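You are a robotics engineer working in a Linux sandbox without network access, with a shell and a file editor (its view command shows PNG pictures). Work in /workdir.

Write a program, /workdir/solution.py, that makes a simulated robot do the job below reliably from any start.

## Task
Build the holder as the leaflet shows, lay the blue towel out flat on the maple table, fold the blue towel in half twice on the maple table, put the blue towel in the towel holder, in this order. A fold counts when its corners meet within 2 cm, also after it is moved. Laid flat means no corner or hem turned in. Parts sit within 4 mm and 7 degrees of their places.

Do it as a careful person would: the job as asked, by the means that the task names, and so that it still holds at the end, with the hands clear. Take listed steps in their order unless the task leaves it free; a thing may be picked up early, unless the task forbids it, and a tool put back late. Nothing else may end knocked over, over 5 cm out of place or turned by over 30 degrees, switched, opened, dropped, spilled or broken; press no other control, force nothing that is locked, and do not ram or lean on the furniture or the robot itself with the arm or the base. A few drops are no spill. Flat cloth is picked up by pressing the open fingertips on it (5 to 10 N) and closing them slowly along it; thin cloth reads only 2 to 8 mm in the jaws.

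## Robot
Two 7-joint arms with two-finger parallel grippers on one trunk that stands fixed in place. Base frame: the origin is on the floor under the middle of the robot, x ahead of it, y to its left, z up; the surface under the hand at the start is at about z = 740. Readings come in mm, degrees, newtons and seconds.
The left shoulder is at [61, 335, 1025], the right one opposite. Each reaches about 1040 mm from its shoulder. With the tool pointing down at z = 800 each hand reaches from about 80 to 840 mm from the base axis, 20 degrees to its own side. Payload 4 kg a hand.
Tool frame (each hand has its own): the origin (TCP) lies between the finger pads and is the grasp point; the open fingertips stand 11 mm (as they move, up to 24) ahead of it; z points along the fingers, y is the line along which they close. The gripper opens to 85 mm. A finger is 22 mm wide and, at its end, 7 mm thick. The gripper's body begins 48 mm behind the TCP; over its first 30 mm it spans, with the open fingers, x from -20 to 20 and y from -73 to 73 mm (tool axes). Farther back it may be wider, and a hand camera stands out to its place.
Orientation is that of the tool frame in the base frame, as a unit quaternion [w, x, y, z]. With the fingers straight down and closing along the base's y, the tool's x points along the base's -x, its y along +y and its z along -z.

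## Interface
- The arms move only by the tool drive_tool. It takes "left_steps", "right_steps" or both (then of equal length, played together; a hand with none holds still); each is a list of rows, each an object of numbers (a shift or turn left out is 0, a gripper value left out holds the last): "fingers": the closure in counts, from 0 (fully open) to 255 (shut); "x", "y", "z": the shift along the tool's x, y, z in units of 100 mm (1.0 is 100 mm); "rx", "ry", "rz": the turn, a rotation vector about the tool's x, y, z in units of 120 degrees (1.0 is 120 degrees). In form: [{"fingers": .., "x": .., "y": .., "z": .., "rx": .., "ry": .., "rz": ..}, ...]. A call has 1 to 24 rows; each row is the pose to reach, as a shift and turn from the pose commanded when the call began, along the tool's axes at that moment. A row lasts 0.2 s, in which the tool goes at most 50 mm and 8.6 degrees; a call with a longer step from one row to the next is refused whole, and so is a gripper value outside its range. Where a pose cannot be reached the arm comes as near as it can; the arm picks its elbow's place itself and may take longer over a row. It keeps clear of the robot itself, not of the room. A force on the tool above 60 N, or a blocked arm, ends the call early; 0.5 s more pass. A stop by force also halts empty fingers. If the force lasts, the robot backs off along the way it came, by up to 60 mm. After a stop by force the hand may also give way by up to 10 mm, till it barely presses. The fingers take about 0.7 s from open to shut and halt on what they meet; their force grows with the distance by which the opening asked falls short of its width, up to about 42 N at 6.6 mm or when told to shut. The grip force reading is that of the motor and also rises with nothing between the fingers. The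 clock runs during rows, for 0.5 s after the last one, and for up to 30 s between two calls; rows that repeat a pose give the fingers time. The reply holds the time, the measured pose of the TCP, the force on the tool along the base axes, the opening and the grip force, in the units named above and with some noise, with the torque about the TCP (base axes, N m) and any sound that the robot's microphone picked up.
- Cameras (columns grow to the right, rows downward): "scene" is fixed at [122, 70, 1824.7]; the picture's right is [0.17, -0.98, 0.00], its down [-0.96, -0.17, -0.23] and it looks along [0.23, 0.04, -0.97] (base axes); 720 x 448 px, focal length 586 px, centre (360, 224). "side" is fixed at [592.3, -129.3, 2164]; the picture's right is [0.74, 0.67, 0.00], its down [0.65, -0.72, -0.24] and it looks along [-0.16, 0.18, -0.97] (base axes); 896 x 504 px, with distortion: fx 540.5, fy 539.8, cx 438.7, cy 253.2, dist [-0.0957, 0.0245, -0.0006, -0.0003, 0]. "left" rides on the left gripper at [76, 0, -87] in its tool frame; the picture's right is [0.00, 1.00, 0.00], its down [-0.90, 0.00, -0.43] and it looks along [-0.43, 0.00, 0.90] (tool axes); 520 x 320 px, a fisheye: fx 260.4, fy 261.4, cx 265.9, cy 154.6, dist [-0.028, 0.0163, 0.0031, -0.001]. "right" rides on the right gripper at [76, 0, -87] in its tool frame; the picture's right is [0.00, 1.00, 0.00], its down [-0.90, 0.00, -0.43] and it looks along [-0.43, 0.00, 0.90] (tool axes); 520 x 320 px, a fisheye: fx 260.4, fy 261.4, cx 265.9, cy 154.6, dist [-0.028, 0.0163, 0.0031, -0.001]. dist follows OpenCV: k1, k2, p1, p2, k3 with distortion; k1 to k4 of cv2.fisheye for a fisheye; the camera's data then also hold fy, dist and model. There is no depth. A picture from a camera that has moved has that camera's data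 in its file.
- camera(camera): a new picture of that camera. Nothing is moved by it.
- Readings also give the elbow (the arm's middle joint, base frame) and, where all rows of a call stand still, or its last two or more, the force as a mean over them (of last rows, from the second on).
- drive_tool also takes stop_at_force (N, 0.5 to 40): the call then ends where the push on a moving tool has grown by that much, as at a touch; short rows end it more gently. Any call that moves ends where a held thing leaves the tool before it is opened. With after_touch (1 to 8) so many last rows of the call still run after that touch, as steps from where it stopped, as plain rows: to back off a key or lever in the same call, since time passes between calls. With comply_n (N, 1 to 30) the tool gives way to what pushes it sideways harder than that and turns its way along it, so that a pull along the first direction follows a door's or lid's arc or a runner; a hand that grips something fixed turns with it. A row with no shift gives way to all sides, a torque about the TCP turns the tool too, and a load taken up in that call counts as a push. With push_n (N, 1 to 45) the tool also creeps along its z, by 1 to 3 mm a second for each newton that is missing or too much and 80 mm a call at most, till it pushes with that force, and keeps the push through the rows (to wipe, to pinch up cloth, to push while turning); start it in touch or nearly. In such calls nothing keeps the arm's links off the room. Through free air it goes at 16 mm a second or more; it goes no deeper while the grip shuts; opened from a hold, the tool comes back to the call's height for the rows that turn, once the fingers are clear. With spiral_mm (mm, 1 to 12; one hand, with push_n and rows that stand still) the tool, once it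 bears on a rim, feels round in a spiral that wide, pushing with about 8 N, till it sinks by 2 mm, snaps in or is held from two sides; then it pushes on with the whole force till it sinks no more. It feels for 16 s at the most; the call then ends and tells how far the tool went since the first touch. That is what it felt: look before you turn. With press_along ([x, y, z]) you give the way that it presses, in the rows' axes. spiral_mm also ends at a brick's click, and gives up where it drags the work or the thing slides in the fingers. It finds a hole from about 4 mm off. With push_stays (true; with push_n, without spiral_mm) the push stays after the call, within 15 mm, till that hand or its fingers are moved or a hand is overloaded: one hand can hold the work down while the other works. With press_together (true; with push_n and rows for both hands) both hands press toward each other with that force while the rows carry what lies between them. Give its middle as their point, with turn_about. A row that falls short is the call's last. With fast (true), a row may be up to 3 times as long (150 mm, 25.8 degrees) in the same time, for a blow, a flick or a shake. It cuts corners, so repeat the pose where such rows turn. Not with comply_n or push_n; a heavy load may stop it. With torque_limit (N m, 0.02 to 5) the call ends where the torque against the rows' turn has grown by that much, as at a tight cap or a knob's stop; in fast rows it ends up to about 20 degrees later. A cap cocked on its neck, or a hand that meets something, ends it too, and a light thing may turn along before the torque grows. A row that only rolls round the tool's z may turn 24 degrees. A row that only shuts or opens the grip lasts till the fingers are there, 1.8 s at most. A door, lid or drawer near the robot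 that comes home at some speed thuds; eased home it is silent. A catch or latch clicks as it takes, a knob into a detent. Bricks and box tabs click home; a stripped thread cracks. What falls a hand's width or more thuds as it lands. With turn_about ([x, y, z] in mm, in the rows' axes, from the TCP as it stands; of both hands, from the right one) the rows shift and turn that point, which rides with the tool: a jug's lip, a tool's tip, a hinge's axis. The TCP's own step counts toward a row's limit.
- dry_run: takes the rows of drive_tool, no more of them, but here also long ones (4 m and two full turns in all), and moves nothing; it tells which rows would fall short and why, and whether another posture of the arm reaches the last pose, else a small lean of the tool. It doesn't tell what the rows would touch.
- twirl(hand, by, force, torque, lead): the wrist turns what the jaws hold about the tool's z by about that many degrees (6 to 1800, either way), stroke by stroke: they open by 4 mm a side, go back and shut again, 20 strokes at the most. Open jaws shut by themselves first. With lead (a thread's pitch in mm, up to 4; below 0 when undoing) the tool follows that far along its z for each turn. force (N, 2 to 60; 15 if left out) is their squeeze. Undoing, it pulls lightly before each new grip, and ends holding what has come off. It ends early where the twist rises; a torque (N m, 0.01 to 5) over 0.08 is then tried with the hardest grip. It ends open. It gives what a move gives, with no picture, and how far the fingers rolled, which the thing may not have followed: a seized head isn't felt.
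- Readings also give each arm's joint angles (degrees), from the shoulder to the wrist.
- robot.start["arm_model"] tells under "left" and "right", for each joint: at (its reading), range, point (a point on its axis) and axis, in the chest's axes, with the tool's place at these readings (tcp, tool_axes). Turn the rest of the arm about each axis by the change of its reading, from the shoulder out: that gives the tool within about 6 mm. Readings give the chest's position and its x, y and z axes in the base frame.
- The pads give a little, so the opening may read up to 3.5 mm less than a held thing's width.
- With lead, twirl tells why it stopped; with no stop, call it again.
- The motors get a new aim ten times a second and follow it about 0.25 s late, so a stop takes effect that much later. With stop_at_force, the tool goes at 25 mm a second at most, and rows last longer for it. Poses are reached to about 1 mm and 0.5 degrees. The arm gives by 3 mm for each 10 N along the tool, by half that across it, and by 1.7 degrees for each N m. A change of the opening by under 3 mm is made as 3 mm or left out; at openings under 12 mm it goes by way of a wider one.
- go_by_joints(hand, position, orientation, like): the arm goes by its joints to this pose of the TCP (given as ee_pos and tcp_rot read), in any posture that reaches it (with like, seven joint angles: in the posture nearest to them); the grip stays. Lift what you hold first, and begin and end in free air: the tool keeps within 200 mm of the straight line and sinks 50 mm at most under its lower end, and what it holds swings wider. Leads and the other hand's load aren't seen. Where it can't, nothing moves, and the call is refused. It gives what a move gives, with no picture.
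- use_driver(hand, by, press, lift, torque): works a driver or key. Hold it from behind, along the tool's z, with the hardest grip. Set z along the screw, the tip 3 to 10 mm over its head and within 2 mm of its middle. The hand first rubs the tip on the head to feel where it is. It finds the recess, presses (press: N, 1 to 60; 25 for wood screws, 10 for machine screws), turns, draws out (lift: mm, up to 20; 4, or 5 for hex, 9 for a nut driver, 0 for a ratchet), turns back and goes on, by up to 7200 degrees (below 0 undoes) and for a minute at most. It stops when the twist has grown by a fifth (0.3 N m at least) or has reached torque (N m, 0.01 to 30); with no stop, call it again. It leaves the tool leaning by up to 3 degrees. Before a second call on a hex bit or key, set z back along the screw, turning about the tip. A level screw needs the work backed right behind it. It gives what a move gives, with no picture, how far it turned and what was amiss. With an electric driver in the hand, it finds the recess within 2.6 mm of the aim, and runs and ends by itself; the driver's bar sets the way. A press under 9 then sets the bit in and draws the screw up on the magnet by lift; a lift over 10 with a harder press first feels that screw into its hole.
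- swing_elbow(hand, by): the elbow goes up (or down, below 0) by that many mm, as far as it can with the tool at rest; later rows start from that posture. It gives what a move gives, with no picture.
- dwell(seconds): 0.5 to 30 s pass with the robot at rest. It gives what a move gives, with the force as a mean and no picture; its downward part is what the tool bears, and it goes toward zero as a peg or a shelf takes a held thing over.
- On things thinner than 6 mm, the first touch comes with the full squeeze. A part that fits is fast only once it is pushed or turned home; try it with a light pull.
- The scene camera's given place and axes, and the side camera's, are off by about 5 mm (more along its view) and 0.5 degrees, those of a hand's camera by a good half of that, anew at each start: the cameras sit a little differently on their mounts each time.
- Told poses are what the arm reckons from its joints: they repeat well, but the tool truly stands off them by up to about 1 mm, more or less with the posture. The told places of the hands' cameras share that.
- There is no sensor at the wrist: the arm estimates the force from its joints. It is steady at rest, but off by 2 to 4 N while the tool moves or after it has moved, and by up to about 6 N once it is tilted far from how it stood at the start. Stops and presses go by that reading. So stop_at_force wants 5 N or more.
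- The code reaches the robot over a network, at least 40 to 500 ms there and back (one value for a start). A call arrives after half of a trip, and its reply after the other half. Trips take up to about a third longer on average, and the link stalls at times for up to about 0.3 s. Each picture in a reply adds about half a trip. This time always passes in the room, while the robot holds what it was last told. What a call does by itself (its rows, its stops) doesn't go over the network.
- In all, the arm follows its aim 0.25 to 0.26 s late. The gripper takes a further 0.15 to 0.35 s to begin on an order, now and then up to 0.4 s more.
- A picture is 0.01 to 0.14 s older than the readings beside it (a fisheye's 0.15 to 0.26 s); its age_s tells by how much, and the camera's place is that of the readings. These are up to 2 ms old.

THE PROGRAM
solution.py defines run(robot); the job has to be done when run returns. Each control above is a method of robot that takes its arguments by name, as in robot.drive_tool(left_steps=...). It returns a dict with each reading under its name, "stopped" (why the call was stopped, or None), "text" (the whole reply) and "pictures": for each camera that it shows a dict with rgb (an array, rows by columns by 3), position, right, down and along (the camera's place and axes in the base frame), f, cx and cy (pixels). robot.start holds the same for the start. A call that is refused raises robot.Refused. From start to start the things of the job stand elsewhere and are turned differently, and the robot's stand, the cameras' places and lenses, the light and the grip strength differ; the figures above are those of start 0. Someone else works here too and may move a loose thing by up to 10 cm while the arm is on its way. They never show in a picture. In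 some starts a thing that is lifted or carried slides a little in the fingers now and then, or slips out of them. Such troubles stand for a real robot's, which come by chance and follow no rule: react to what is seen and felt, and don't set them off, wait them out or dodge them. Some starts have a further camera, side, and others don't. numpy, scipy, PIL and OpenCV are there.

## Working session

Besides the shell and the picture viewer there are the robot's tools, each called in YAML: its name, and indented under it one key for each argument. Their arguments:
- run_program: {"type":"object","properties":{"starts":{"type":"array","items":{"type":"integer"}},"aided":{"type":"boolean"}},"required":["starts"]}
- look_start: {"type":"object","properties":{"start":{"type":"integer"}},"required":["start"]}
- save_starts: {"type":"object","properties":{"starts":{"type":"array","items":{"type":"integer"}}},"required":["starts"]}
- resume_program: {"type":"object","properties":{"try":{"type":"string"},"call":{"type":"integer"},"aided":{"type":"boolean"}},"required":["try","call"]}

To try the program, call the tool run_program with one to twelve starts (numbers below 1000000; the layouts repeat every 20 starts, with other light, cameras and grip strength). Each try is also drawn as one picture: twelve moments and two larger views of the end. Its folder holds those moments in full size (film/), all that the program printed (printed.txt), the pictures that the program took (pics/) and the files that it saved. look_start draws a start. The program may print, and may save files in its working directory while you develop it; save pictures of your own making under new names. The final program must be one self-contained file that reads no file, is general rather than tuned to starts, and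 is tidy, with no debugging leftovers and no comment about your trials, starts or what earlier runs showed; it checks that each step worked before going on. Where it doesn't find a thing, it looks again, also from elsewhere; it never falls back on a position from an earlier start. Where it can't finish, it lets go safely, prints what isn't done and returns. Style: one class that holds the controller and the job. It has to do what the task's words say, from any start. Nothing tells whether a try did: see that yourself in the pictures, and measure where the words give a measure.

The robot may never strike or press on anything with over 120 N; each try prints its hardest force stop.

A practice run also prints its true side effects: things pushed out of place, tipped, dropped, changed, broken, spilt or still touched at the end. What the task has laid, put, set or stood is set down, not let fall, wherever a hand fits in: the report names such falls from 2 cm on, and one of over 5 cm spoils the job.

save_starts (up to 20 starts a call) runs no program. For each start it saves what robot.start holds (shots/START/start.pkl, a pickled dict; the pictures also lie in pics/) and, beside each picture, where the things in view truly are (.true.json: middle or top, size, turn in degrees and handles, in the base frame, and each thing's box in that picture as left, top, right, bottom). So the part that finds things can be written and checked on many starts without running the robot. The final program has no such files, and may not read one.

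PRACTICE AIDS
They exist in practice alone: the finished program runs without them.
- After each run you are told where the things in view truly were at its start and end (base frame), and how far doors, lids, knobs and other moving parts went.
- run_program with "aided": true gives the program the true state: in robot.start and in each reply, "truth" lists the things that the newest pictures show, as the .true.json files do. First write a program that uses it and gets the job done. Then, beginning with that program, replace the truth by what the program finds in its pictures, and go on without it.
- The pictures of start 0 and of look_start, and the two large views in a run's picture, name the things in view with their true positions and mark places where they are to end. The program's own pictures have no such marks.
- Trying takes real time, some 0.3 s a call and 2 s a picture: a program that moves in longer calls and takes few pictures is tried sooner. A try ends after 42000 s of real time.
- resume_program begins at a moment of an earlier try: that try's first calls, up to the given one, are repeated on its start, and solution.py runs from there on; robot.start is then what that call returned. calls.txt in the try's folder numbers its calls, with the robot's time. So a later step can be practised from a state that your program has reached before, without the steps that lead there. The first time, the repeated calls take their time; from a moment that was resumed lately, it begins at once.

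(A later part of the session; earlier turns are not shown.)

```bash
cd /workdir; ls; wc -l src/*; cat mk.sh; cat e34.py 2>/dev/null || cat src/e34.py
```

```text
base.py
c1.py
cloth0.py
cloth1.py
e1.py
e10.py
e11.py
e12.py
e13.py
e14.py
e15.py
e16.py
e17.py
e18.py
e19.py
e2.py
e20.py
e21.py
e22.py
e23.py
e24.py
e25.py
e26.py
e27.py
e28.py
e29.py
e3.py
e30.py
e31.py
e32.py
e33.py
e34.py
e4.py
e5.py
e6.py
e7.py
e8.py
e9.py
f2.py
jl.py
lg.py
lib0.py
m1.py
m2.py
mk.sh
mock.py
mont.py
motion.py
old
pics
runs
shots
solution.py
src
start0
sv.sh
t1.py
t10.py
t11.py
t12.py
t13.py
t14.py
t15.py
t16.py
t17.py
t2.py
t3.py
t4.py
t5.py
t6.py
t7.py
t8.py
t9.py
tc.py
tk.py
ts.sh
tv.py
tw.py
tz.py
v
vt.py
  311 src/a_head.py
  215 src/b_move.py
  145 src/c_see.py
  290 src/d_build.py
  210 src/e_towel.py
   56 src/y_dev.py
 1227 total
#!/bin/bash
cd /workdir; cat src/[a-x]_*.py src/y_dev.py $1 > solution.py; python -c "import solution"
def run(robot):
    J = Dev(Spy(robot)); k = J.layout(); J.say(f'layout {k}', []); J.moves = 6
    try:
        J.calibrate('right'); J.calibrate('left'); open('mount.txt', 'w').write(repr({h: m.tolist() for h, m in J.mount.items()}))
        t = J.flatten(); J.say('FLAT', [])
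        J.fold(t, np.array([1., 0]), np.array([465, t.middle[1]]), {'left': 13.5, 'right': 13.5}, 1.0); t = J.see_towel()
        spots = {'right': 68} if k % 2 else {'left': 13, 'right': 28}
        if k % 2: J.use('right')
        J.say(f'VARIANT {spots}', [])
        J.fold(t, np.array([0, 1.]), np.array([t.middle[0], np.mean(J.lane) + 95]), spots, 1.0); t = J.see_towel()
        J.say('FOLDED', [])
        V = [(True, 48, 14, 0), (False, 32, 10, 0), (True, 32, 14, 0), (False, 48, 18, 1)]
        for i in range(3):
            v = V[(k // 2 + i) % 4]; J.say(f'VARIANT {v}', [])
            try: J.relay(t, np.array([0, 1.]), *v)
            except InterruptedError: J.say('SLIPPED'); J.set_down()
            t = J.see_towel()
    except (RuntimeError, InterruptedError) as e: J.say(f'FAILED {e!r}'); print('FAILED', e)
```

```bash
cd /workdir; cat src/a_head.py
```

```text
"""Build the towel holder, lay the towel flat, fold it twice and put it in the holder.

Lengths are in mm, angles in degrees and forces in N, in the robot's base frame. A hand's pose is
(x, y, z, yaw, pitch, roll), where x, y, z is the place of its shut fingertips. Everything is found
with the two hand cameras, which are first calibrated on the holder's base.
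"""
from itertools import chain, combinations, permutations, product
from types import SimpleNamespace

import cv2
import numpy as np
from scipy.optimize import differential_evolution
from scipy.spatial.transform import Rotation

HANDS = {'left': 1, 'right': -1}                 # each with the sign of y on its side
TABLE = 740.0                   # height of the table top
EDGE = 195.0                    # x of its near edge
TIP = 24.0                      # shut fingertips ahead of the TCP
WRIST = 309.0                   # wrist behind the TCP
UPPER_ARM, FOREARM = 421.0, 314.0
REACH = (268.0, 705.0)          # wrist distances from the shoulder that the arms manage
OPEN = 85.0                     # the jaws' widest opening
CLEAR = 900.0                   # fingertip height for going from place to place
CARRY = 843.0                   # height of a carried slat's lower edge

BASE = (284.0, 224.0, 19.0)     # parts as length, width, height
SIDE = (260.0, 10.0, 60.0)
CROSS = (236.0, 10.0, 68.0)
GROOVE = (261.8, 11.8, 12.0)
GROOVE_OFFSET = 98.0            # grooves from the base's middle line
NOTCH_OFFSET = 110.0            # a side slat's notch from its middle
BITE = 36.0                     # how far the fingertips reach down a slat
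SEARCH = (0, 1.3, -1.3, 2.6, -2.6, 3.9, -3.9, 5.2, -5.2)    # offsets at which a seat is felt for

TOWEL = (390.0, 270.0)
STRIPES = 38.6                  # the pitch of its white stripes, which run lengthwise
MARGINS = (23.5, 13.5)          # the first stripe's middle from either long hem
PINCH = 48.0                    # the opening from which cloth is pinched up
INSET = 12.0                    # how far inside a hem the middle of a fingertip goes

CELL = 2.0                      # the top view's grid covers the table within reach
GRID = np.stack(np.meshgrid(np.arange(150, 720, CELL), np.arange(-560, 800, CELL), indexing='ij'), -1)


def unit(v):
    return np.asarray(v, float) / (np.linalg.norm(v, axis=-1, keepdims=True) + 1e-12)


def heading(angle):
    return np.array([np.cos(np.radians(angle)), np.sin(np.radians(angle))])


def bearing(v):
    return float(np.degrees(np.arctan2(v[1], v[0])))


def wrap(angle, about=0.0, period=360.0):
    return about + (angle - about + period / 2) % period - period / 2


def angle_between(axes, others):
    return np.degrees(Rotation.from_matrix(axes.T @ others).magnitude())


def pose(place, yaw, pitch=0.0, roll=0.0):
    return np.array([*place, yaw, pitch, roll], float)


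def frame(yaw, pitch=0.0, roll=0.0):
    """Tool axes: pitch leans the fingers about their closing line, roll leans them along it."""
    return Rotation.from_euler('ZXY', [yaw, roll, 180 - pitch], degrees=True).as_matrix()


def drawn_back(width):
    """How far the fingertips stand behind their shut place at this opening."""
    return 57 * (np.cos(np.radians(6)) - np.sqrt(1 - (width / 114 - 0.1045) ** 2))


def part(size, middle, axes):
    """A box whose axes run along its length, width and height."""
    return SimpleNamespace(size=size, middle=np.array(middle, float), axes=axes, yaw=bearing(axes[:, 0]))


def standing(size, xy, bottom, yaw, tilt=0.0, lean=0.0):
    """A part with its lowest corner at the height bottom; tilt dips its front end, lean turns it about its length."""
    axes = Rotation.from_euler('ZYX', [yaw, tilt, lean], degrees=True).as_matrix()
    return part(size, [*xy, bottom + abs(axes[2]) @ size / 2], axes)


def foot(thing):
    return thing.middle[2] - abs(thing.axes[2]) @ thing.size / 2


def local(thing, along, across=0.0):
    """The xy of a point given in a part's own axes."""
    return thing.middle[:2] + along * heading(thing.yaw) + across * heading(thing.yaw + 90)


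def sample(view, image, points):
    """The image's values where these points show in the view; 0 outside the picture."""
    x, y, z = np.moveaxis((points - view.place) @ view.axes, -1, 0)
    radius = np.hypot(x, y) + 1e-9
    angle = np.arctan2(radius, z)
    scale = angle * np.polyval([*view.dist[::-1], 1], np.minimum(angle, 1.4) ** 2) / radius
    column, row = x * scale * view.focal[0] + view.centre[0], y * scale * view.focal[1] + view.centre[1]
    return cv2.remap(image, np.atleast_2d(column).astype(np.float32), np.atleast_2d(row).astype(np.float32),
                     cv2.INTER_LINEAR).reshape(x.shape + image.shape[2:])


def overhead(view, image, z):
    """The image as a top view of the plane at height z."""
    return sample(view, image, np.dstack([GRID, np.full(GRID.shape[:2], z)]))


def hits(thing, eye, points):
    """Which sight lines from the eye through the points meet the part."""
    axes, half = thing.axes, np.array(thing.size) / 2
    origin, rays = (eye - thing.middle) @ axes, (points - eye) @ axes + 1e-9
    a, b = (-half - origin) / rays, (half - origin) / rays
    return np.minimum(a, b).max(-1) < np.maximum(a, b).min(-1)


def outline(thing, eye):
    """Points on the part's outline as seen from the eye, and unit normals toward the brighter side."""
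    axes, half = thing.axes, np.array(thing.size) / 2
    near = (eye - thing.middle) @ axes
    edges = []
    for (i, j), a, b in product(combinations(range(3), 2), (-1, 1), (-1, 1)):
        if (a * near[i] > half[i]) != (b * near[j] > half[j]):
            out = a * np.eye(3)[i] + b * np.eye(3)[j]
            edges.append((out * half, 3 - i - j, half[3 - i - j], np.zeros(3)))
    if thing.size == BASE:
        for side, (i, j), a in product((-1, 1), ((0, 1), (1, 0)), (-1, 1)):
            middle = np.array([0, side * GROOVE_OFFSET, half[2]])
            edges.append((middle + a * GROOVE[i] / 2 * np.eye(3)[i], j, GROOVE[j] / 2, middle))
    points, normals = [], []
    for middle, k, length, inside in edges:
        steps = np.linspace(3 - length, length - 3, max(2, int(length / 3)))
        normal = unit(np.cross(middle - near, np.eye(3)[k]))
        points.append(middle + steps[:, None] * np.eye(3)[k])
        normals.append(np.tile(normal * np.sign(normal @ (middle - inside)), (len(steps), 1)))
    return np.vstack(points) @ axes.T + thing.middle, np.vstack(normals) @ axes.T


def inside(thing, xy, margin=0.0):
    """Which of the points lie within the part's footprint, grown by the margin."""
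    offset = xy - thing.middle[:2]
    return ((abs(offset @ heading(thing.yaw)) < thing.size[0] / 2 + margin)
            & (abs(offset @ heading(thing.yaw + 90)) < thing.size[1] / 2 + margin))


def oblongs(evidence, size, rim, least, step=3):
    """The xy and yaw of oblongs, best first, in a top view that is 1 on them and -1 around them."""
    reach = int((np.hypot(*size[:2]) / 2 + rim) / CELL) + 1
    offsets = np.moveaxis(np.mgrid[-reach:reach + 1, -reach:reach + 1], 0, -1) * CELL
    yaws, scores = np.arange(-90, 90, step), []
    for yaw in yaws:
        shape = standing(size, (0, 0), 0, yaw)
        inner = inside(shape, offsets)
        outer = inside(shape, offsets, rim) & ~inner
        kernel = (inner / inner.sum() - outer / outer.sum()).astype(np.float32) / 2
        scores.append(cv2.filter2D(evidence, -1, kernel, borderType=cv2.BORDER_CONSTANT))
    score, yaw = np.max(scores, 0), yaws[np.argmax(scores, 0)]
    while score.max() > least:
        at = np.unravel_index(score.argmax(), score.shape)
        yield GRID[at], float(yaw[at])
        score[inside(standing(size, GRID[at], 0, yaw[at]), GRID, rim)] = 0


def likeness(states, size, views):
    """How well slats match the unexplained walnut and edges in the views; a state holds standing's numbers."""
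    half, unit_axes = np.array(size) / 2, np.eye(3)
    edges = [(a * unit_axes[i], b * unit_axes[j], step * unit_axes[3 - i - j], weight)
             for (i, j), steps, weight in (((1, 2), np.linspace(-0.75, 0.75, 8), 1), ((0, 2), [0], 3),
                                           ((0, 1), [-0.35, 0.35], 2))
             for a, b, step in product((-1, 1), (-1, 1), steps)]
    first, second, steps, weights = map(np.array, zip(*edges))
    rim, out = (first + second + steps) * half, 2.5 * (first + second)
    rounded = (second[:, 2] > 0) & ((first[:, 0] < 0) | (first[:, 0] > 0) & (size == CROSS))
    rim[rounded] -= 1.1 * out[rounded]
    core = np.array(list(product(np.linspace(-0.9, 0.9, 6), [0], (-0.7, 0, 0.7)))) * half
    axes = Rotation.from_euler('ZYX', states[:, 3:], degrees=True).as_matrix()
    middles = states[:, :3] + np.outer(abs(axes[:, 2]) @ half, [0, 0, 1])
    points = middles[:, None] + np.vstack([rim, rim - out, rim + out, core]) @ axes.transpose(0, 2, 1)
    score = 0
    for view in views:
        eye = np.einsum('nij,ni->nj', axes, view.place - middles)
        a, b = (eye @ normals.T > abs(normals) @ half for normals in (first, second))
        on, within, beyond, body = np.split(sample(view, view.unexplained, points), len(rim) * np.arange(1, 4), 1)
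        score += (np.average(on[..., 1], 1, (a | b) * weights) + 0.4 * body[..., 0].mean(1)
                  + 0.3 * np.average((within - beyond)[..., 0], 1, (a ^ b) * weights))
    return score / len(views)


def evolve(seeds, size, views):
    """The score and the slat that evolve from these states."""
    seeds = seeds + np.random.default_rng(0).normal(0, 1.2, (50, 6))
    low, high = seeds.min(0) - [25, 25, 25, 10, 15, 25], seeds.max(0) + [25, 25, 25, 10, 15, 25]
    low[2] = TABLE
    result = differential_evolution(
        lambda states: -likeness(states.T, size, views), list(zip(low, high)), strategy='randtobest1bin', maxiter=200,
        tol=0.002, init=seeds, mutation=(0.4, 0.9), recombination=0.9, polish=False, vectorized=True,
        updating='deferred', seed=0)
    return -result.fun, standing(size, result.x[:2], *result.x[2:])


def best_slat(sizes, views):
    """The score and the slat that match the views best."""
    rng, count, found = np.random.default_rng(0), 4000, []
    walnut = np.mean([overhead(view, view.unexplained[..., 0], TABLE + 35) for view in views], 0)
    cells = GRID[(walnut > 0.25) & (GRID[..., 0] > 220) & (GRID[..., 0] < 560)]
    if len(cells) < 50:
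        return 0.0, None
    for leans in (np.zeros(count), np.where(rng.random(count) < 0.5, 90, rng.uniform(20, 160, count))):
        yaws = np.where(rng.random(count) < 0.5, rng.normal(0, 12, count), rng.uniform(-90, 90, count))
        seeds = np.column_stack([rng.choice(cells, count), TABLE + rng.choice([0, 12, 19, 28, 67], count),
                                 yaws, np.zeros(count), leans])
        seeds = seeds[np.argsort(-likeness(seeds, sizes[0], views))[:50]]
        found += [evolve(seeds, size, views) for size in set(sizes)]
    slat = notched(max(found, key=lambda pair: pair[0])[1], views)
    angles = Rotation.from_matrix(slat.axes).as_euler('ZYX', degrees=True)
    return evolve(np.array([*slat.middle[:2], foot(slat), *angles]), slat.size, views)


def notched(slat, views):
    """The slat with its axes turned so that its notches are where the views show them."""
    places, edge = ([NOTCH_OFFSET], 1) if slat.size == SIDE else ([-GROOVE_OFFSET, GROOVE_OFFSET], -1)
    spots = [((0, 0, edge), (0, 0, edge * slat.size[2] / 2))]
    spots += [((0, side, 0), (0, 5 * side, edge * (slat.size[2] / 2 - depth))) for side in (-1, 1) for depth in (6, 16)]
    scores = {}
    for flip in ((1, 1, 1), (-1, -1, 1), (1, -1, -1), (-1, 1, -1)):
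        axes, scores[flip] = slat.axes * flip, 0.0
        for view, along, (normal, spot) in product(views, places, spots):
            lines = np.add.outer([along, 0.7 * along], np.arange(-8, 9, 1.0))[..., None] * [1, 0, 0] + spot
            points = slat.middle + lines @ axes.T
            notch, plain = sample(view, view.ridge, points).mean(1)
            facing = unit(view.place - points[0, 8]) @ axes @ normal
            scores[flip] += max(facing, 0) ** 2 * (notch - plain - 0.06) * sample(view, view.free, points).min()
    return part(slat.size, slat.middle, slat.axes * max(scores, key=scores.get))


def disc(cells):
    return cv2.getStructuringElement(cv2.MORPH_ELLIPSE, (cells, cells))


def read(image, xy):
    """A top view's values at these places."""
    cells = np.clip(np.rint((xy - GRID[0, 0]) / CELL).astype(int), 0, np.array(image.shape) - 1)
    return image[cells[..., 0], cells[..., 1]]


def own_corners(towel):
    """The places on the towel's outline that look most like its own corners, with the ways of the long and short hem."""
    patch = np.array(list(product((5, 13, 21, 29), np.arange(3, 40, 3.0))))
    rim = np.array([(-6, b) for b in range(-6, 37, 6)] + [(a, -6) for a in range(0, 25, 6)], float)
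    found = []
    for yaw, turn in product(range(0, 360, 6), (90, -90)):
        ways = np.array([heading(yaw), heading(yaw + turn)])
        places = towel.outline[:, None] + patch @ ways
        blue, white = read(towel.blue, places), read(towel.white, places)
        bare = 1 - read(towel.cloth, towel.outline[:, None] + rim @ ways).mean(1)
        for margin in MARGINS:
            off = abs(wrap(patch[:, 1] - margin, 0, STRIPES))
            scores = blue[:, (off > 10) & (patch[:, 1] > 4)].mean(1) * white[:, off < 5].mean(1) * bare ** 2
            found += [(scores[i], i, ways) for i in np.argsort(-scores)[:40]]
    corners = []
    for score, i, ways in sorted(found, key=lambda entry: -entry[0]):
        if len(corners) < 6 and all(np.linalg.norm(towel.outline[i] - corner.xy) > 30 for corner in corners):
            corners.append(SimpleNamespace(xy=towel.outline[i], hems=ways, score=score))
    return corners


def hems(towel):
    """For each hem that starts at a likely corner: its length, how far it shows, and its two ends.

    An end has its xy, its score, and the ways along the hem and into the cloth.
    """
    corners = own_corners(towel)
    for length, order in zip(TOWEL, (1, -1)):
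        ends = [SimpleNamespace(xy=corner.xy, score=corner.score, along=corner.hems[::order][0], into=corner.hems[::order][1])
                for corner in corners]
        for end in ends:
            runs = (towel.outline - end.xy) @ end.along - 0.6 * abs((towel.outline - end.xy) @ end.into)
            xy = towel.outline[runs.argmax()]
            back = unit(end.xy - xy)
            tip = SimpleNamespace(xy=xy, score=0.4, along=back, into=heading(wrap(bearing(back) + 90, bearing(end.into), 180)))
            yield length, runs.max(), end, next(
                (other for other in ends if other.score > 0.6 and np.linalg.norm(other.xy - xy) < 25
                 and other.along @ tip.along > 0.8 and other.into @ tip.into > 0.7), tip)


def four_sides(points):
    """The corners, in turn, of the four straight sides along an outline, and how far it strays from them."""
    corners = cv2.boxPoints(cv2.minAreaRect(points.astype(np.float32))).astype(float)
    for _ in range(2):
        lines = []
        for a, b in zip(corners, np.roll(corners, -1, 0)):
            across = unit([a[1] - b[1], b[0] - a[0]])
            along, off = (points - a) @ (b - a) / np.sum((b - a) ** 2), (points - a) @ across
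            side = (abs(along - 0.5) < 0.44) & (abs(off) < 25)
            slope, start = np.polyfit(along[side], off[side], 1) if side.sum() > 10 else (0, 0)
            lines.append(np.cross([*(a + start * across), 1], [*(b + (start + slope) * across), 1]))
        meetings = np.cross(np.roll(lines, 1, 0), lines)
        corners = meetings[:, :2] / meetings[:, 2:]
    strays = [abs(cv2.pointPolygonTest(shape.astype(np.float32), tuple(map(float, point)), True))
              for shape, others in ((corners, points), (points, corners)) for point in others]
    return corners, max(strays)


class TowelJob:
    """The controller and the job."""
```

```bash
cd /workdir; cat src/b_move.py
```

```text
    def __init__(self, robot):
        self.robot, self.reading = robot, robot.start
        self.shoulder = {hand: np.array(robot.start['chest position']) + [61, side * 335, 0] for hand, side in HANDS.items()}
        self.mount = {hand: np.zeros(6) for hand in HANDS}      # each camera's error in shift and turn
        self.tint = {}                                          # the table's colour in each camera
        self.at, self.sent = {}, {}                             # last aim as a pose, and as TCP place and axes
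        self.held = {}                                          # the opening under which a hand has lost its load
        self.base = None
        self.seated = []                                        # the places that hold their slat
        self.lane = None                                        # the free table's range in y, beside the holder
        for hand in HANDS:
            self.sync(hand)

    # ------------------------------------------------------------------ moving

    def axes(self, hand):
        return Rotation.from_quat(np.roll(self.reading[hand + '_tcp_rot'], -1)).as_matrix()

    def tip(self, hand):
        return self.reading[hand + '_ee_pos'] + TIP * self.axes(hand)[:, 2]

    def width(self, hand):
        return self.reading[hand + '_grip_width']

    def sync(self, hand):
        """Take the measured pose as the aim. The wrist's joint tells which full turn the yaw is in."""
        axes, tip = self.axes(hand), self.tip(hand)
        yaw, roll, pitch = Rotation.from_matrix(axes * [-1, 1, -1]).as_euler('ZXY', degrees=True)
        forearm = tip - (TIP + WRIST) * axes[:, 2] - self.reading[hand + '_elbow']
        twist = self.reading[hand + '_joint angles'][6] * HANDS[hand]
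        self.at[hand] = pose(tip, wrap(yaw, bearing(forearm) - 180 - twist), -pitch, roll)
        self.sent[hand] = tip - TIP * axes[:, 2], axes

    def easy_yaw(self, hand, xy):
        """The yaw at which the wrist is in the middle of its range."""
        return bearing(xy[:2] - self.shoulder[hand][:2]) - 180

    def posture(self, hand, aim):
        """The wrist's bearing and distance from the shoulder, and the lean of an upright arm's upper part."""
        wrist = aim[:3] - (TIP + WRIST) * frame(*aim[3:])[:, 2] - self.shoulder[hand]
        far = np.linalg.norm(wrist)
        lift = np.arccos(np.clip((UPPER_ARM ** 2 + far ** 2 - FOREARM ** 2) / (2 * UPPER_ARM * far), -1, 1))
        return bearing(wrist), far, np.degrees(np.arccos(wrist[2] / far) - lift)

    def reaches(self, hand, aim, margin=3.0):
        """Whether the arm takes this pose with its elbow ahead of the shoulder and the wrist within its turn."""
        toward, far, lean = self.posture(hand, aim)
        return REACH[0] + margin < far < REACH[1] - margin and lean > 9 and 8 < toward - aim[3] < 352

    def vantage(self, hand, xy, height, yaw=None, slant=0.0, above=0.0):
        """A pose in which the camera, at this height, sees the place this far above the picture's middle."""
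        yaw, target = self.easy_yaw(hand, xy) if yaw is None else yaw, np.array([*xy, TABLE + 30])
        for pitch in sorted(range(-55, 16, 4), key=lambda pitch: abs(pitch + 25 - above - slant)):
            sight = frame(yaw, pitch + 25 - above)[:, 2]
            camera = target + sight * (height - target[2]) / sight[2]
            aim = pose(camera - frame(yaw, pitch) @ [76, 0, -87 - TIP], yaw, pitch)
            if self.reaches(hand, aim):
                break
        return aim

    def holding(self, hand, thing, grip):
        """The pose of a hand whose pose in the part's own axes is grip."""
        turned = thing.axes @ frame(*grip[3:]) * [-1, 1, -1]
        yaw, roll, pitch = Rotation.from_matrix(turned).as_euler('ZXY', degrees=True)
        aim = pose(thing.middle + thing.axes @ grip[:3], yaw, -pitch, roll)
        aim[3] = wrap(yaw, self.posture(hand, aim)[0] - 180)
        return aim

    def tool(self, hand, aim):
        """The TCP's place and axes for a pose, leaning as far as the arm's reach demands."""
        axes, arm = frame(*aim[3:]), aim[:3] - self.shoulder[hand]
        far, long = np.linalg.norm(arm), TIP + WRIST
        least, most = np.arccos(np.clip((far ** 2 + long ** 2 - np.square(REACH)) / (2 * long * far), -1, 1))
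        angle = np.arccos(np.clip(axes[:, 2] @ arm / far, -1, 1))
        lean = unit(np.cross(arm, axes[:, 2])) * (np.clip(angle, least, most) - angle)
        axes = Rotation.from_rotvec(lean).as_matrix() @ axes
        return aim[:3] - TIP * axes[:, 2], axes

    def play(self, paths, widths=None, **options):
        """Drive the hands through their poses, one to a row. True if they arrived.

        A load that leaves its hand raises InterruptedError with the place where that happened.
        """
        count = len(next(iter(paths.values())))
        for first in range(0, count, 24):
            span = range(first, min(count, first + 24))
            rows = {hand + '_steps': [] for hand in paths}
            for hand, i in product(paths, span):
                (place, axes), (origin, start) = self.tool(hand, paths[hand][i]), self.sent[hand]
                turn = Rotation.from_matrix(start.T @ axes).as_rotvec(degrees=True)
                values = np.concatenate([(place - origin) @ start / 100, turn / 120]).tolist()
                row = dict(zip(('x', 'y', 'z', 'rx', 'ry', 'rz'), values))
                if widths and hand in widths:
                    row['fingers'] = float(np.clip(255 * (1 - np.broadcast_to(widths[hand], count)[i] / OPEN), 0, 255))
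                rows[hand + '_steps'].append(row)
            self.reading = self.robot.drive_tool(**rows, **options)
            arrived = [self.arrived(hand, paths[hand][span[-1]], options.get('push_n')) for hand in paths]
            for hand, least in self.held.items():
                if self.width(hand) < least:
                    del self.held[hand]
                    raise InterruptedError(self.tip(hand)[:2])
            if not all(arrived):
                return False
        return True

    def arrived(self, hand, aim, push):
        """Note where a call has left the hand's aim, and tell whether it is the one asked for."""
        place, axes = self.tool(hand, aim)
        measured = np.array(self.reading[hand + '_ee_pos'])
        off, askew = np.linalg.norm(measured - place), angle_between(axes, self.axes(hand))
        if push and askew < 3:
            measured += 0.3 * push * axes[:, 2]         # the arm gives by this much
            self.at[hand], self.sent[hand] = pose(measured + TIP * axes[:, 2], *aim[3:]), (measured, axes)
        elif self.reading['stopped'] or off > 8 or askew > 3:
            self.sync(hand)
            return False
        else:
            self.at[hand] = aim.copy()
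            self.sent[hand] = place if off < 1.5 else measured, axes if askew < 0.7 else self.axes(hand)
        return not self.reading['stopped']

    def trace(self, curve, step=45.0, turn=8.0, hold=0, ease=False, widths=None, **options):
        """Follow a curve, which gives the hands' poses from 0 to 1, in rows of this step and turn."""
        knots = np.linspace(0, 1, 41)
        cost = np.full(40, 1e-6)
        for hand in curve(0):
            tools = [self.tool(hand, curve(u)[hand]) for u in knots]
            cost = np.maximum(cost, [max(np.linalg.norm(b[0] - a[0]) / step, angle_between(a[1], b[1]) / turn)
                                     for a, b in zip(tools, tools[1:])])
        total = np.concatenate([[0], np.cumsum(cost)])
        gains = np.ones(int(np.ceil(total[-1])) + 2 * ease)
        if ease and len(gains) > 4:
            gains[[0, 1, -2, -1]] = 1 / 3, 2 / 3, 2 / 3, 1 / 3
        rows = [curve(u) for u in np.interp(np.cumsum(gains) / gains.sum() * total[-1], total, knots)]
        rows += rows[-1:] * hold
        return self.play({hand: [row[hand] for row in rows] for hand in rows[0]}, widths, **options)

    def go(self, aims, **options):
        start = {hand: self.at[hand].copy() for hand in aims}
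        return self.trace(lambda u: {hand: start[hand] + u * (aims[hand] - start[hand]) for hand in aims}, **options)

    def carry(self, aims, **options):
        """Take both hands to their poses, turning the line between them rather than shortening it on the way."""
        start = {hand: self.at[hand].copy() for hand in HANDS}
        first, last = ((poses['left'] - poses['right'])[:2] for poses in (start, aims))

        def curve(u):
            gap = (1 - u) * np.linalg.norm(first) + u * np.linalg.norm(last)
            bulge = gap * heading(bearing(first) + u * wrap(bearing(last) - bearing(first))) - (1 - u) * first - u * last
            return {hand: (1 - u) * start[hand] + u * aims[hand] + pose([*(side * bulge / 2), 0], 0)
                    for hand, side in HANDS.items()}
        return self.trace(curve, **options)

    def shift(self, hands, by, **options):
        return self.go({hand: self.at[hand] + pose(by, 0) for hand in hands}, **options)

    def press(self, hands, force, rows=3, **options):
        """Press along the fingers from where the hands are."""
        return self.play({hand: [self.at[hand]] * rows for hand in hands}, push_n=force, **options)

    def grip(self, hands, width):
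        self.held = {hand: least for hand, least in self.held.items() if hand not in hands}
        self.play({hand: [self.at[hand]] * 3 for hand in hands}, {hand: width for hand in hands})

    def untangle(self, hand):
        """Bring an arm whose elbow has gone round the shoulder back to an upright posture."""
        joints = self.reading[hand + '_joint angles']
        if joints[1] > 0 and abs(joints[2]) < 120:
            return
        aim = pose([430, np.clip(self.at[hand][1], *self.shoulder[hand][1] + [-150, 150]), 980], self.at[hand][3])
        toward, _, lean = self.posture(hand, aim)
        twist = np.clip(toward - 180 - aim[3], -150, 150)
        aim[3] = toward - 180 - twist
        place, axes = self.tool(hand, aim)
        side = HANDS[hand]
        self.reading = self.robot.go_by_joints(
            hand=hand, position=place.tolist(), orientation=np.roll(Rotation.from_matrix(axes).as_quat(), 1).tolist(),
            like=[float(-side * toward), float(lean), 0, 95, 0, 70, float(side * twist)])
        self.sync(hand)

    def travel(self, aims, **options):
        """Go to poses by way of a height that clears everything on the table."""
        def lifted(aim):
            return aim + pose([0, 0, max(0, CLEAR - aim[2])], 0)
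        for _ in range(3):
            low = {hand: lifted(self.at[hand]) for hand in aims if self.at[hand][2] < CLEAR - 5}
            if low:
                self.go(low)
            for hand in aims:
                self.untangle(hand)
            down = {hand: aim for hand, aim in aims.items() if aim[2] < CLEAR}
            if self.go({hand: lifted(aim) for hand, aim in aims.items()}, **options) and (not down or self.go(down)):
                return
        if any(np.linalg.norm(self.at[hand][:3] - aim[:3]) > 80 for hand, aim in aims.items()):
            raise RuntimeError('a hand could not get to its place')

    def use(self, hand):
        """Take the other hand out of this one's way."""
        other, side = ('right', -1) if hand == 'left' else ('left', 1)
        rest = pose([340, side * 560, 960], -180)
        if np.linalg.norm(self.at[other][:3] - rest[:3]) > 10:
            self.travel({other: rest})

    def set_down(self):
        """Lower whatever is still held, over the free table if that is known, and let go."""
        hands, self.held = list(self.held), {}
        if hands:
            xy = np.mean([self.at[hand][:2] for hand in hands], 0)
            if self.lane:
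                self.shift(hands, [*(np.clip(xy, (330, self.lane[0] + 60), (520, self.lane[1] - 50)) - xy), 0])
            self.shift(hands, [0, 0, TABLE + 5 - min(self.at[hand][2] for hand in hands)], step=10, stop_at_force=9)
        for hand in HANDS:
            if self.at[hand][2] < CLEAR or hand in hands:
                self.let_go(hand, self.width(hand))
```

```bash
cd /workdir; cat src/e_towel.py
```

```text
    # ------------------------------------------------------------------ handling the towel

    def towel_view(self, hand, y):
        xy = (470, y + 110) if hand == 'left' else (385, y - 110)
        return self.vantage(hand, xy, 1170, -180, 0, 14)

    def see_towel(self):
        """Look for the towel with both hands, beside the holder first, and note how much table is free for it."""
        holder = max(local(self.base, a * BASE[0] / 2, BASE[1] / 2)[1] for a in (-1, 1))
        apart = max(0, 300 - (self.at['left'] - self.at['right'])[1]) / 2
        if apart:
            self.travel({hand: self.at[hand] + pose([0, side * apart, max(0, CLEAR - self.at[hand][2])], 0)
                         for hand, side in HANDS.items()})
        for y in holder + np.array([230, 30, 400]):
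            for hand in sorted(HANDS, key=lambda hand: HANDS[hand] * (self.at[hand][1] - y)):
                self.travel({hand: self.towel_view(hand, y)}, widths={hand: OPEN}, hold=1)
            towel = self.towel_in([self.look(hand) for hand in HANDS])
            if towel:
                board = cv2.erode(towel.other.astype(np.uint8), np.ones((5, 5))) > 0
                board &= (abs(GRID[..., 0] - 400) < 160) & (GRID[..., 1] > holder + 300)
                self.lane = holder, min(GRID[board][:, 1].min(initial=holder + 500) - 4, self.lane[1] if self.lane else np.inf)
                return towel
        raise RuntimeError('the towel was not found')

    def footing(self, hand, xy, yaw, splay=0.0, z=TABLE):
        """The pose in which both fingertips touch down here, the wrist leaning to its own side or as its reach demands."""
        splay *= -HANDS[hand] * np.sin(np.radians(yaw))
        aims = [pose([*xy, z + 11 * abs(np.sin(np.radians(pitch)))], yaw, pitch)
                for pitch in sorted(range(-40, 41, 2), key=lambda pitch: abs(pitch - splay))]
        return next((aim for aim in aims if REACH[0] + 3 < self.posture(hand, aim)[1] < REACH[1] - 3), aims[0])

    def stroke(self, outward, start, end, push):
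        """Shut or open the fingers along the cloth while they press on it; only the outward one moves, if there is one."""
        self.press(outward, push)
        widths = np.interp(np.arange(1, 12), [0, 8], [start, end])
        paths = {hand: [self.at[hand] + pose((drawn_back(width) - drawn_back(start)) * self.axes(hand)[:, 2]
                                             + np.append(way, 0) * (width - start) / 2, 0)
                        for width in widths] for hand, way in outward.items()}
        self.play(paths, dict.fromkeys(outward, widths), push_n=push)

    def touch(self, aims, width):
        """Set the fingertips down at this opening."""
        self.travel({hand: aim + pose([0, 0, 45], 0) for hand, aim in aims.items()}, widths=dict.fromkeys(aims, width))
        self.go({hand: aim + pose(drawn_back(width) * frame(*aim[3:])[:, 2], 0) for hand, aim in aims.items()},
                step=8, stop_at_force=9)

    def pinch(self, aims, outward, width=PINCH, least=1.0):
        """Pinch up a ridge of cloth with each of these hands; one that reads too thin is smoothed out again."""
        outward = {hand: outward[hand] for hand in aims}
        self.touch(aims, width)
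        self.stroke(outward, width, 0, 7)
        self.say('closed')
        self.shift(aims, [0, 0, 40], step=10)
        self.say('pinched')
        if min(map(self.width, aims)) < least:
            self.shift(aims, [0, 0, -38], step=10)
            self.stroke(outward, 0, width, 5)
            raise InterruptedError(self.tip(next(iter(aims)))[:2])
        self.held.update(dict.fromkeys(aims, 1.0))

    def lay(self, ends, toward, drop, brush, start=1.0, low=22):
        """Bring the hanging towel down along a curve on which its lower hem trails over the table."""
        def curve(u, above=0):
            high = start * (1 - u)
            return {hand: end + pose([*(-(drop + brush) * high ** 1.6 * toward), drop * high + low * u + above], 0)
                    for hand, end in ends.items()}
        if start == 1:
            self.go(curve(0, 25), step=22, ease=True, hold=3)
        self.go(curve(0), step=16)
        self.trace(curve, step=20, ease=True)

    def wipe(self, ends):
        """Let the hanging towel down in front of the table and draw it over the edge, which opens its lower hem."""
        for x, z, pitch in ((-10, 260, 28), (-20, 120, 30), (55, 120, 20), (135, 120, 0)):
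            self.go({hand: pose([EDGE + x, end[1], TABLE + z], end[3], pitch) for hand, end in ends.items()},
                    step=20 if x < 0 else 14, ease=x < 0)

    def unpinch(self, ends, outward, width=PINCH + 6):
        """Set the pinched ridge down inward, so that the flap beyond it lies outward, and smooth it out."""
        self.held = {}
        self.go({hand: end + pose([*(-15 * outward[hand]), 3], 0) for hand, end in ends.items()}, step=6)
        self.stroke({hand: 1.5 * way for hand, way in outward.items()}, 0, width, 4)
        self.shift(ends, [0, 0, 70], step=20)

    def corner_grip(self, hand, end, line, place):
        """The pose for pinching a hem's end, and the yaw that turns the hem onto the line at its new place."""
        xy = end.xy + INSET * end.into + (PINCH / 2 + 9 if end.score > 0.6 else 15) * end.along
        turn = wrap(bearing(-HANDS[hand] * line) - bearing(end.along))
        easy = (self.easy_yaw(hand, place) + self.easy_yaw(hand, xy) + turn) / 2
        yaw = wrap(bearing(line) + 90, easy, 180)
        return self.footing(hand, xy, yaw - turn), yaw

    def clearest_hem(self, towel, rng):
        """The length of the hem to lift the towel by, its end for each hand, and whether it is a far hem with open corners."""
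        choices = []
        for length, shown, *pair in hems(towel):
            ends = dict(zip(HANDS, sorted(pair, key=lambda end: end.xy @ [0.7, -1])))
            scores = [end.score for end in pair]
            far = length == TOWEL[0] and pair[0].into[0] < -0.5
            beyond = any(np.linalg.norm(end.xy - self.shoulder[hand][:2]) > 860 for hand, end in ends.items())
            merit = sum(scores) + min(shown / length, 1) + 0.4 * (far and scores[1] > 0.6) - beyond + rng.normal(0, 0.03)
            choices.append((merit, length, ends, far and min(scores) > 0.85))
        return max(choices, key=lambda choice: choice[0])[1:]

    def spread(self, length, ends):
        """Lift the towel by the ends of a hem, stretch that and lay the towel down."""
        self.say(f'{length} ' + ' '.join(f'{c.xy} {c.score:.2f} a{bearing(c.along):.0f} i{bearing(c.into):.0f}' for c in ends.values()), [])
        line = np.array([0, 1] if length == TOWEL[0] else [-1, 0])
        toward = np.rint(heading(bearing(line) + wrap(bearing(ends['right'].into) - bearing(ends['right'].along)) + 180))
        drop, gap = sum(TOWEL) - length - INSET, length - 92
        middle = np.array([400, np.mean(self.lane)])
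        place = middle + toward * 0.45 * drop
        grips = {hand: self.corner_grip(hand, end, line, place + HANDS[hand] * line * gap / 2) for hand, end in ends.items()}
        outward = {hand: -end.along for hand, end in ends.items()}
        if np.linalg.norm((grips['left'][0] - grips['right'][0])[:2]) < 200:
            first, second = sorted(HANDS, key=lambda hand: -ends[hand].score)
            self.use(first)
            self.pinch({first: grips[first][0]}, {first: (0, 0)})
            outward[second] = 0, 0
        self.pinch({hand: grips[hand][0] for hand in HANDS if hand not in self.held}, outward)

        def held(xy, gap, up=0):
            return {hand: self.footing(hand, xy + side * line * gap / 2, grips[hand][1], 16) + pose([0, 0, up], 0)
                    for hand, side in HANDS.items()}
        self.carry(held(middle, min(gap, np.linalg.norm((self.at['left'] - self.at['right'])[:2])), drop + 25), step=25, ease=True)
        if not self.go(held(middle, gap, drop + 25), step=5, stop_at_force=6):
            gap = (self.at['left'] - self.at['right'])[:2] @ line - 4
        self.say(f'gap {gap:.0f}')
        aims = held(place, gap)
        if toward[0] > 0:
            self.wipe(aims)
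        self.lay(aims, toward, drop, 50, 0.47 if toward[0] > 0 else 1)
        self.unpinch(aims, {hand: side * line for hand, side in HANDS.items()})

    def unroll(self, towel):
        """Drag the towel toward the robot under the fingertips, which rolls out what is tucked under its far side."""
        ends = {hand: self.footing(hand, (max(towel.middle[0] - 150, EDGE + 25), towel.middle[1] + side * 115), -180)
                for hand, side in HANDS.items()}
        self.touch({hand: end + pose([140, 0, 0], 0) for hand, end in ends.items()}, 0)
        self.press(HANDS, 6)
        self.shift(HANDS, [-140, 0, 0], step=10, push_n=6)
        self.say('dragged')
        self.shift(HANDS, [0, 0, 70], step=20)

    def measures(self, towel, length, width):
        """Whether the towel lies as an oblong of this size."""
        sides = np.roll(towel.sides, -int(towel.sides[1] > towel.sides[0]))
        return towel.stray < 11 and np.all(abs(sides - [length, width, length, width]) < 14)

    def flatten(self):
        """Spread the towel till it lies flat. Gives it as seen then."""
        rng, dragged = np.random.default_rng(0), False
        for _ in range(self.moves):
            towel = self.see_towel()
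            if self.measures(towel, *TOWEL):
                return towel
            length, ends, ready = self.clearest_hem(towel, rng)
            dragged = not (dragged or ready) and towel.cloth.sum() * CELL ** 2 > 0.62 * np.prod(TOWEL)
            try:
                self.unroll(towel) if dragged else self.spread(length, ends)
            except InterruptedError:
                self.say('SLIPPED')
                self.set_down()
        raise RuntimeError('the towel did not come to lie flat')

    def fold(self, towel, toward, end, spots, least):
        """Pinch the line across the towel's middle at these distances from its ends, lift it and lay the towel down doubled."""
        corners = np.roll(towel.corners, int(abs(unit(towel.corners[1] - towel.corners[0]) @ toward) < 0.7), 0)
        right, left = sorted(((corners[0] + corners[1]) / 2, (corners[2] + corners[3]) / 2), key=sum)
        length = (corners[1] - corners[0] + corners[2] - corners[3]) / 2
        line = unit(unit(left - right) + heading(wrap(bearing(length) + 90, bearing(left - right), 180)))
        offsets = {hand: HANDS[hand] * (np.linalg.norm(left - right) / 2 - inset) for hand, inset in spots.items()}
        splay = np.clip((260 - np.ptp(list(offsets.values()))) / 6, 0, 20) * (len(spots) - 1)
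        aims, ends = {}, {}
        for hand, offset in offsets.items():
            xy = (left + right) / 2 + offset * line
            yaw = wrap(bearing(-HANDS[hand] * line), self.easy_yaw(hand, xy), 180 * len(spots))
            aims[hand] = self.footing(hand, xy, yaw, splay)
            ends[hand] = self.footing(hand, end + offset * toward[::-1], 90 * round(yaw / 90), splay)
            if toward[1] and splay:
                aims[hand][4] = ends[hand][4] = splay
                aims[hand][2] = ends[hand][2] = TABLE + 11 * np.sin(np.radians(splay))
        drop = (np.linalg.norm(length) - PINCH) / 2
        self.pinch(aims, dict.fromkeys(aims, (0, 0)), PINCH, least)
        self.shift(aims, [0, 0, drop - 15], step=20)
        self.cn('hung')
        self.lay(ends, toward, drop, 70, low=8)
        self.say('low')
        self.grip(aims, 30)
        self.shift(aims, [0, 0, 70], step=20)

    def relay(self, towel, outward, along, width, inset, moving):
        hand = 'right'
        edge = max((towel.corners + np.roll(towel.corners, -1, 0)) / 2, key=lambda middle: middle @ outward)
        way = unit(edge - towel.middle)
        xy = edge - inset * way; drop = 195 - inset - (0 if along else width / 2)
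        yaw = wrap(bearing(way) + 90 * (not along), self.easy_yaw(hand, xy), 180)
        end = self.footing(hand, np.array([400, np.mean(self.lane) + 85]), 90 * round(yaw / 90))
        self.use(hand)
        self.pinch({hand: self.footing(hand, xy, yaw)}, {hand: way * moving}, width)
        self.shift([hand], [0, 0, drop + 20], step=20)
        self.cn('hung', 'side' if 'side' in self.robot.start['pictures'] else 'scene')
        self.go({'left': self.vantage('left', self.at[hand][:2] + [0, -150], 1000, -260, 55)}, hold=1) if 0 else None
        self.lay({hand: end}, outward, drop, 45, low=10)
        self.cn('laid'); self.say('w', [hand])
        self.held = {}
        self.go({hand: end + pose([0, 0, 3], 0)}, step=6)
        self.stroke({hand: outward * (not along)}, 0, width + 4, 4)
        self.shift([hand], [0, 0, 70], step=20)
```

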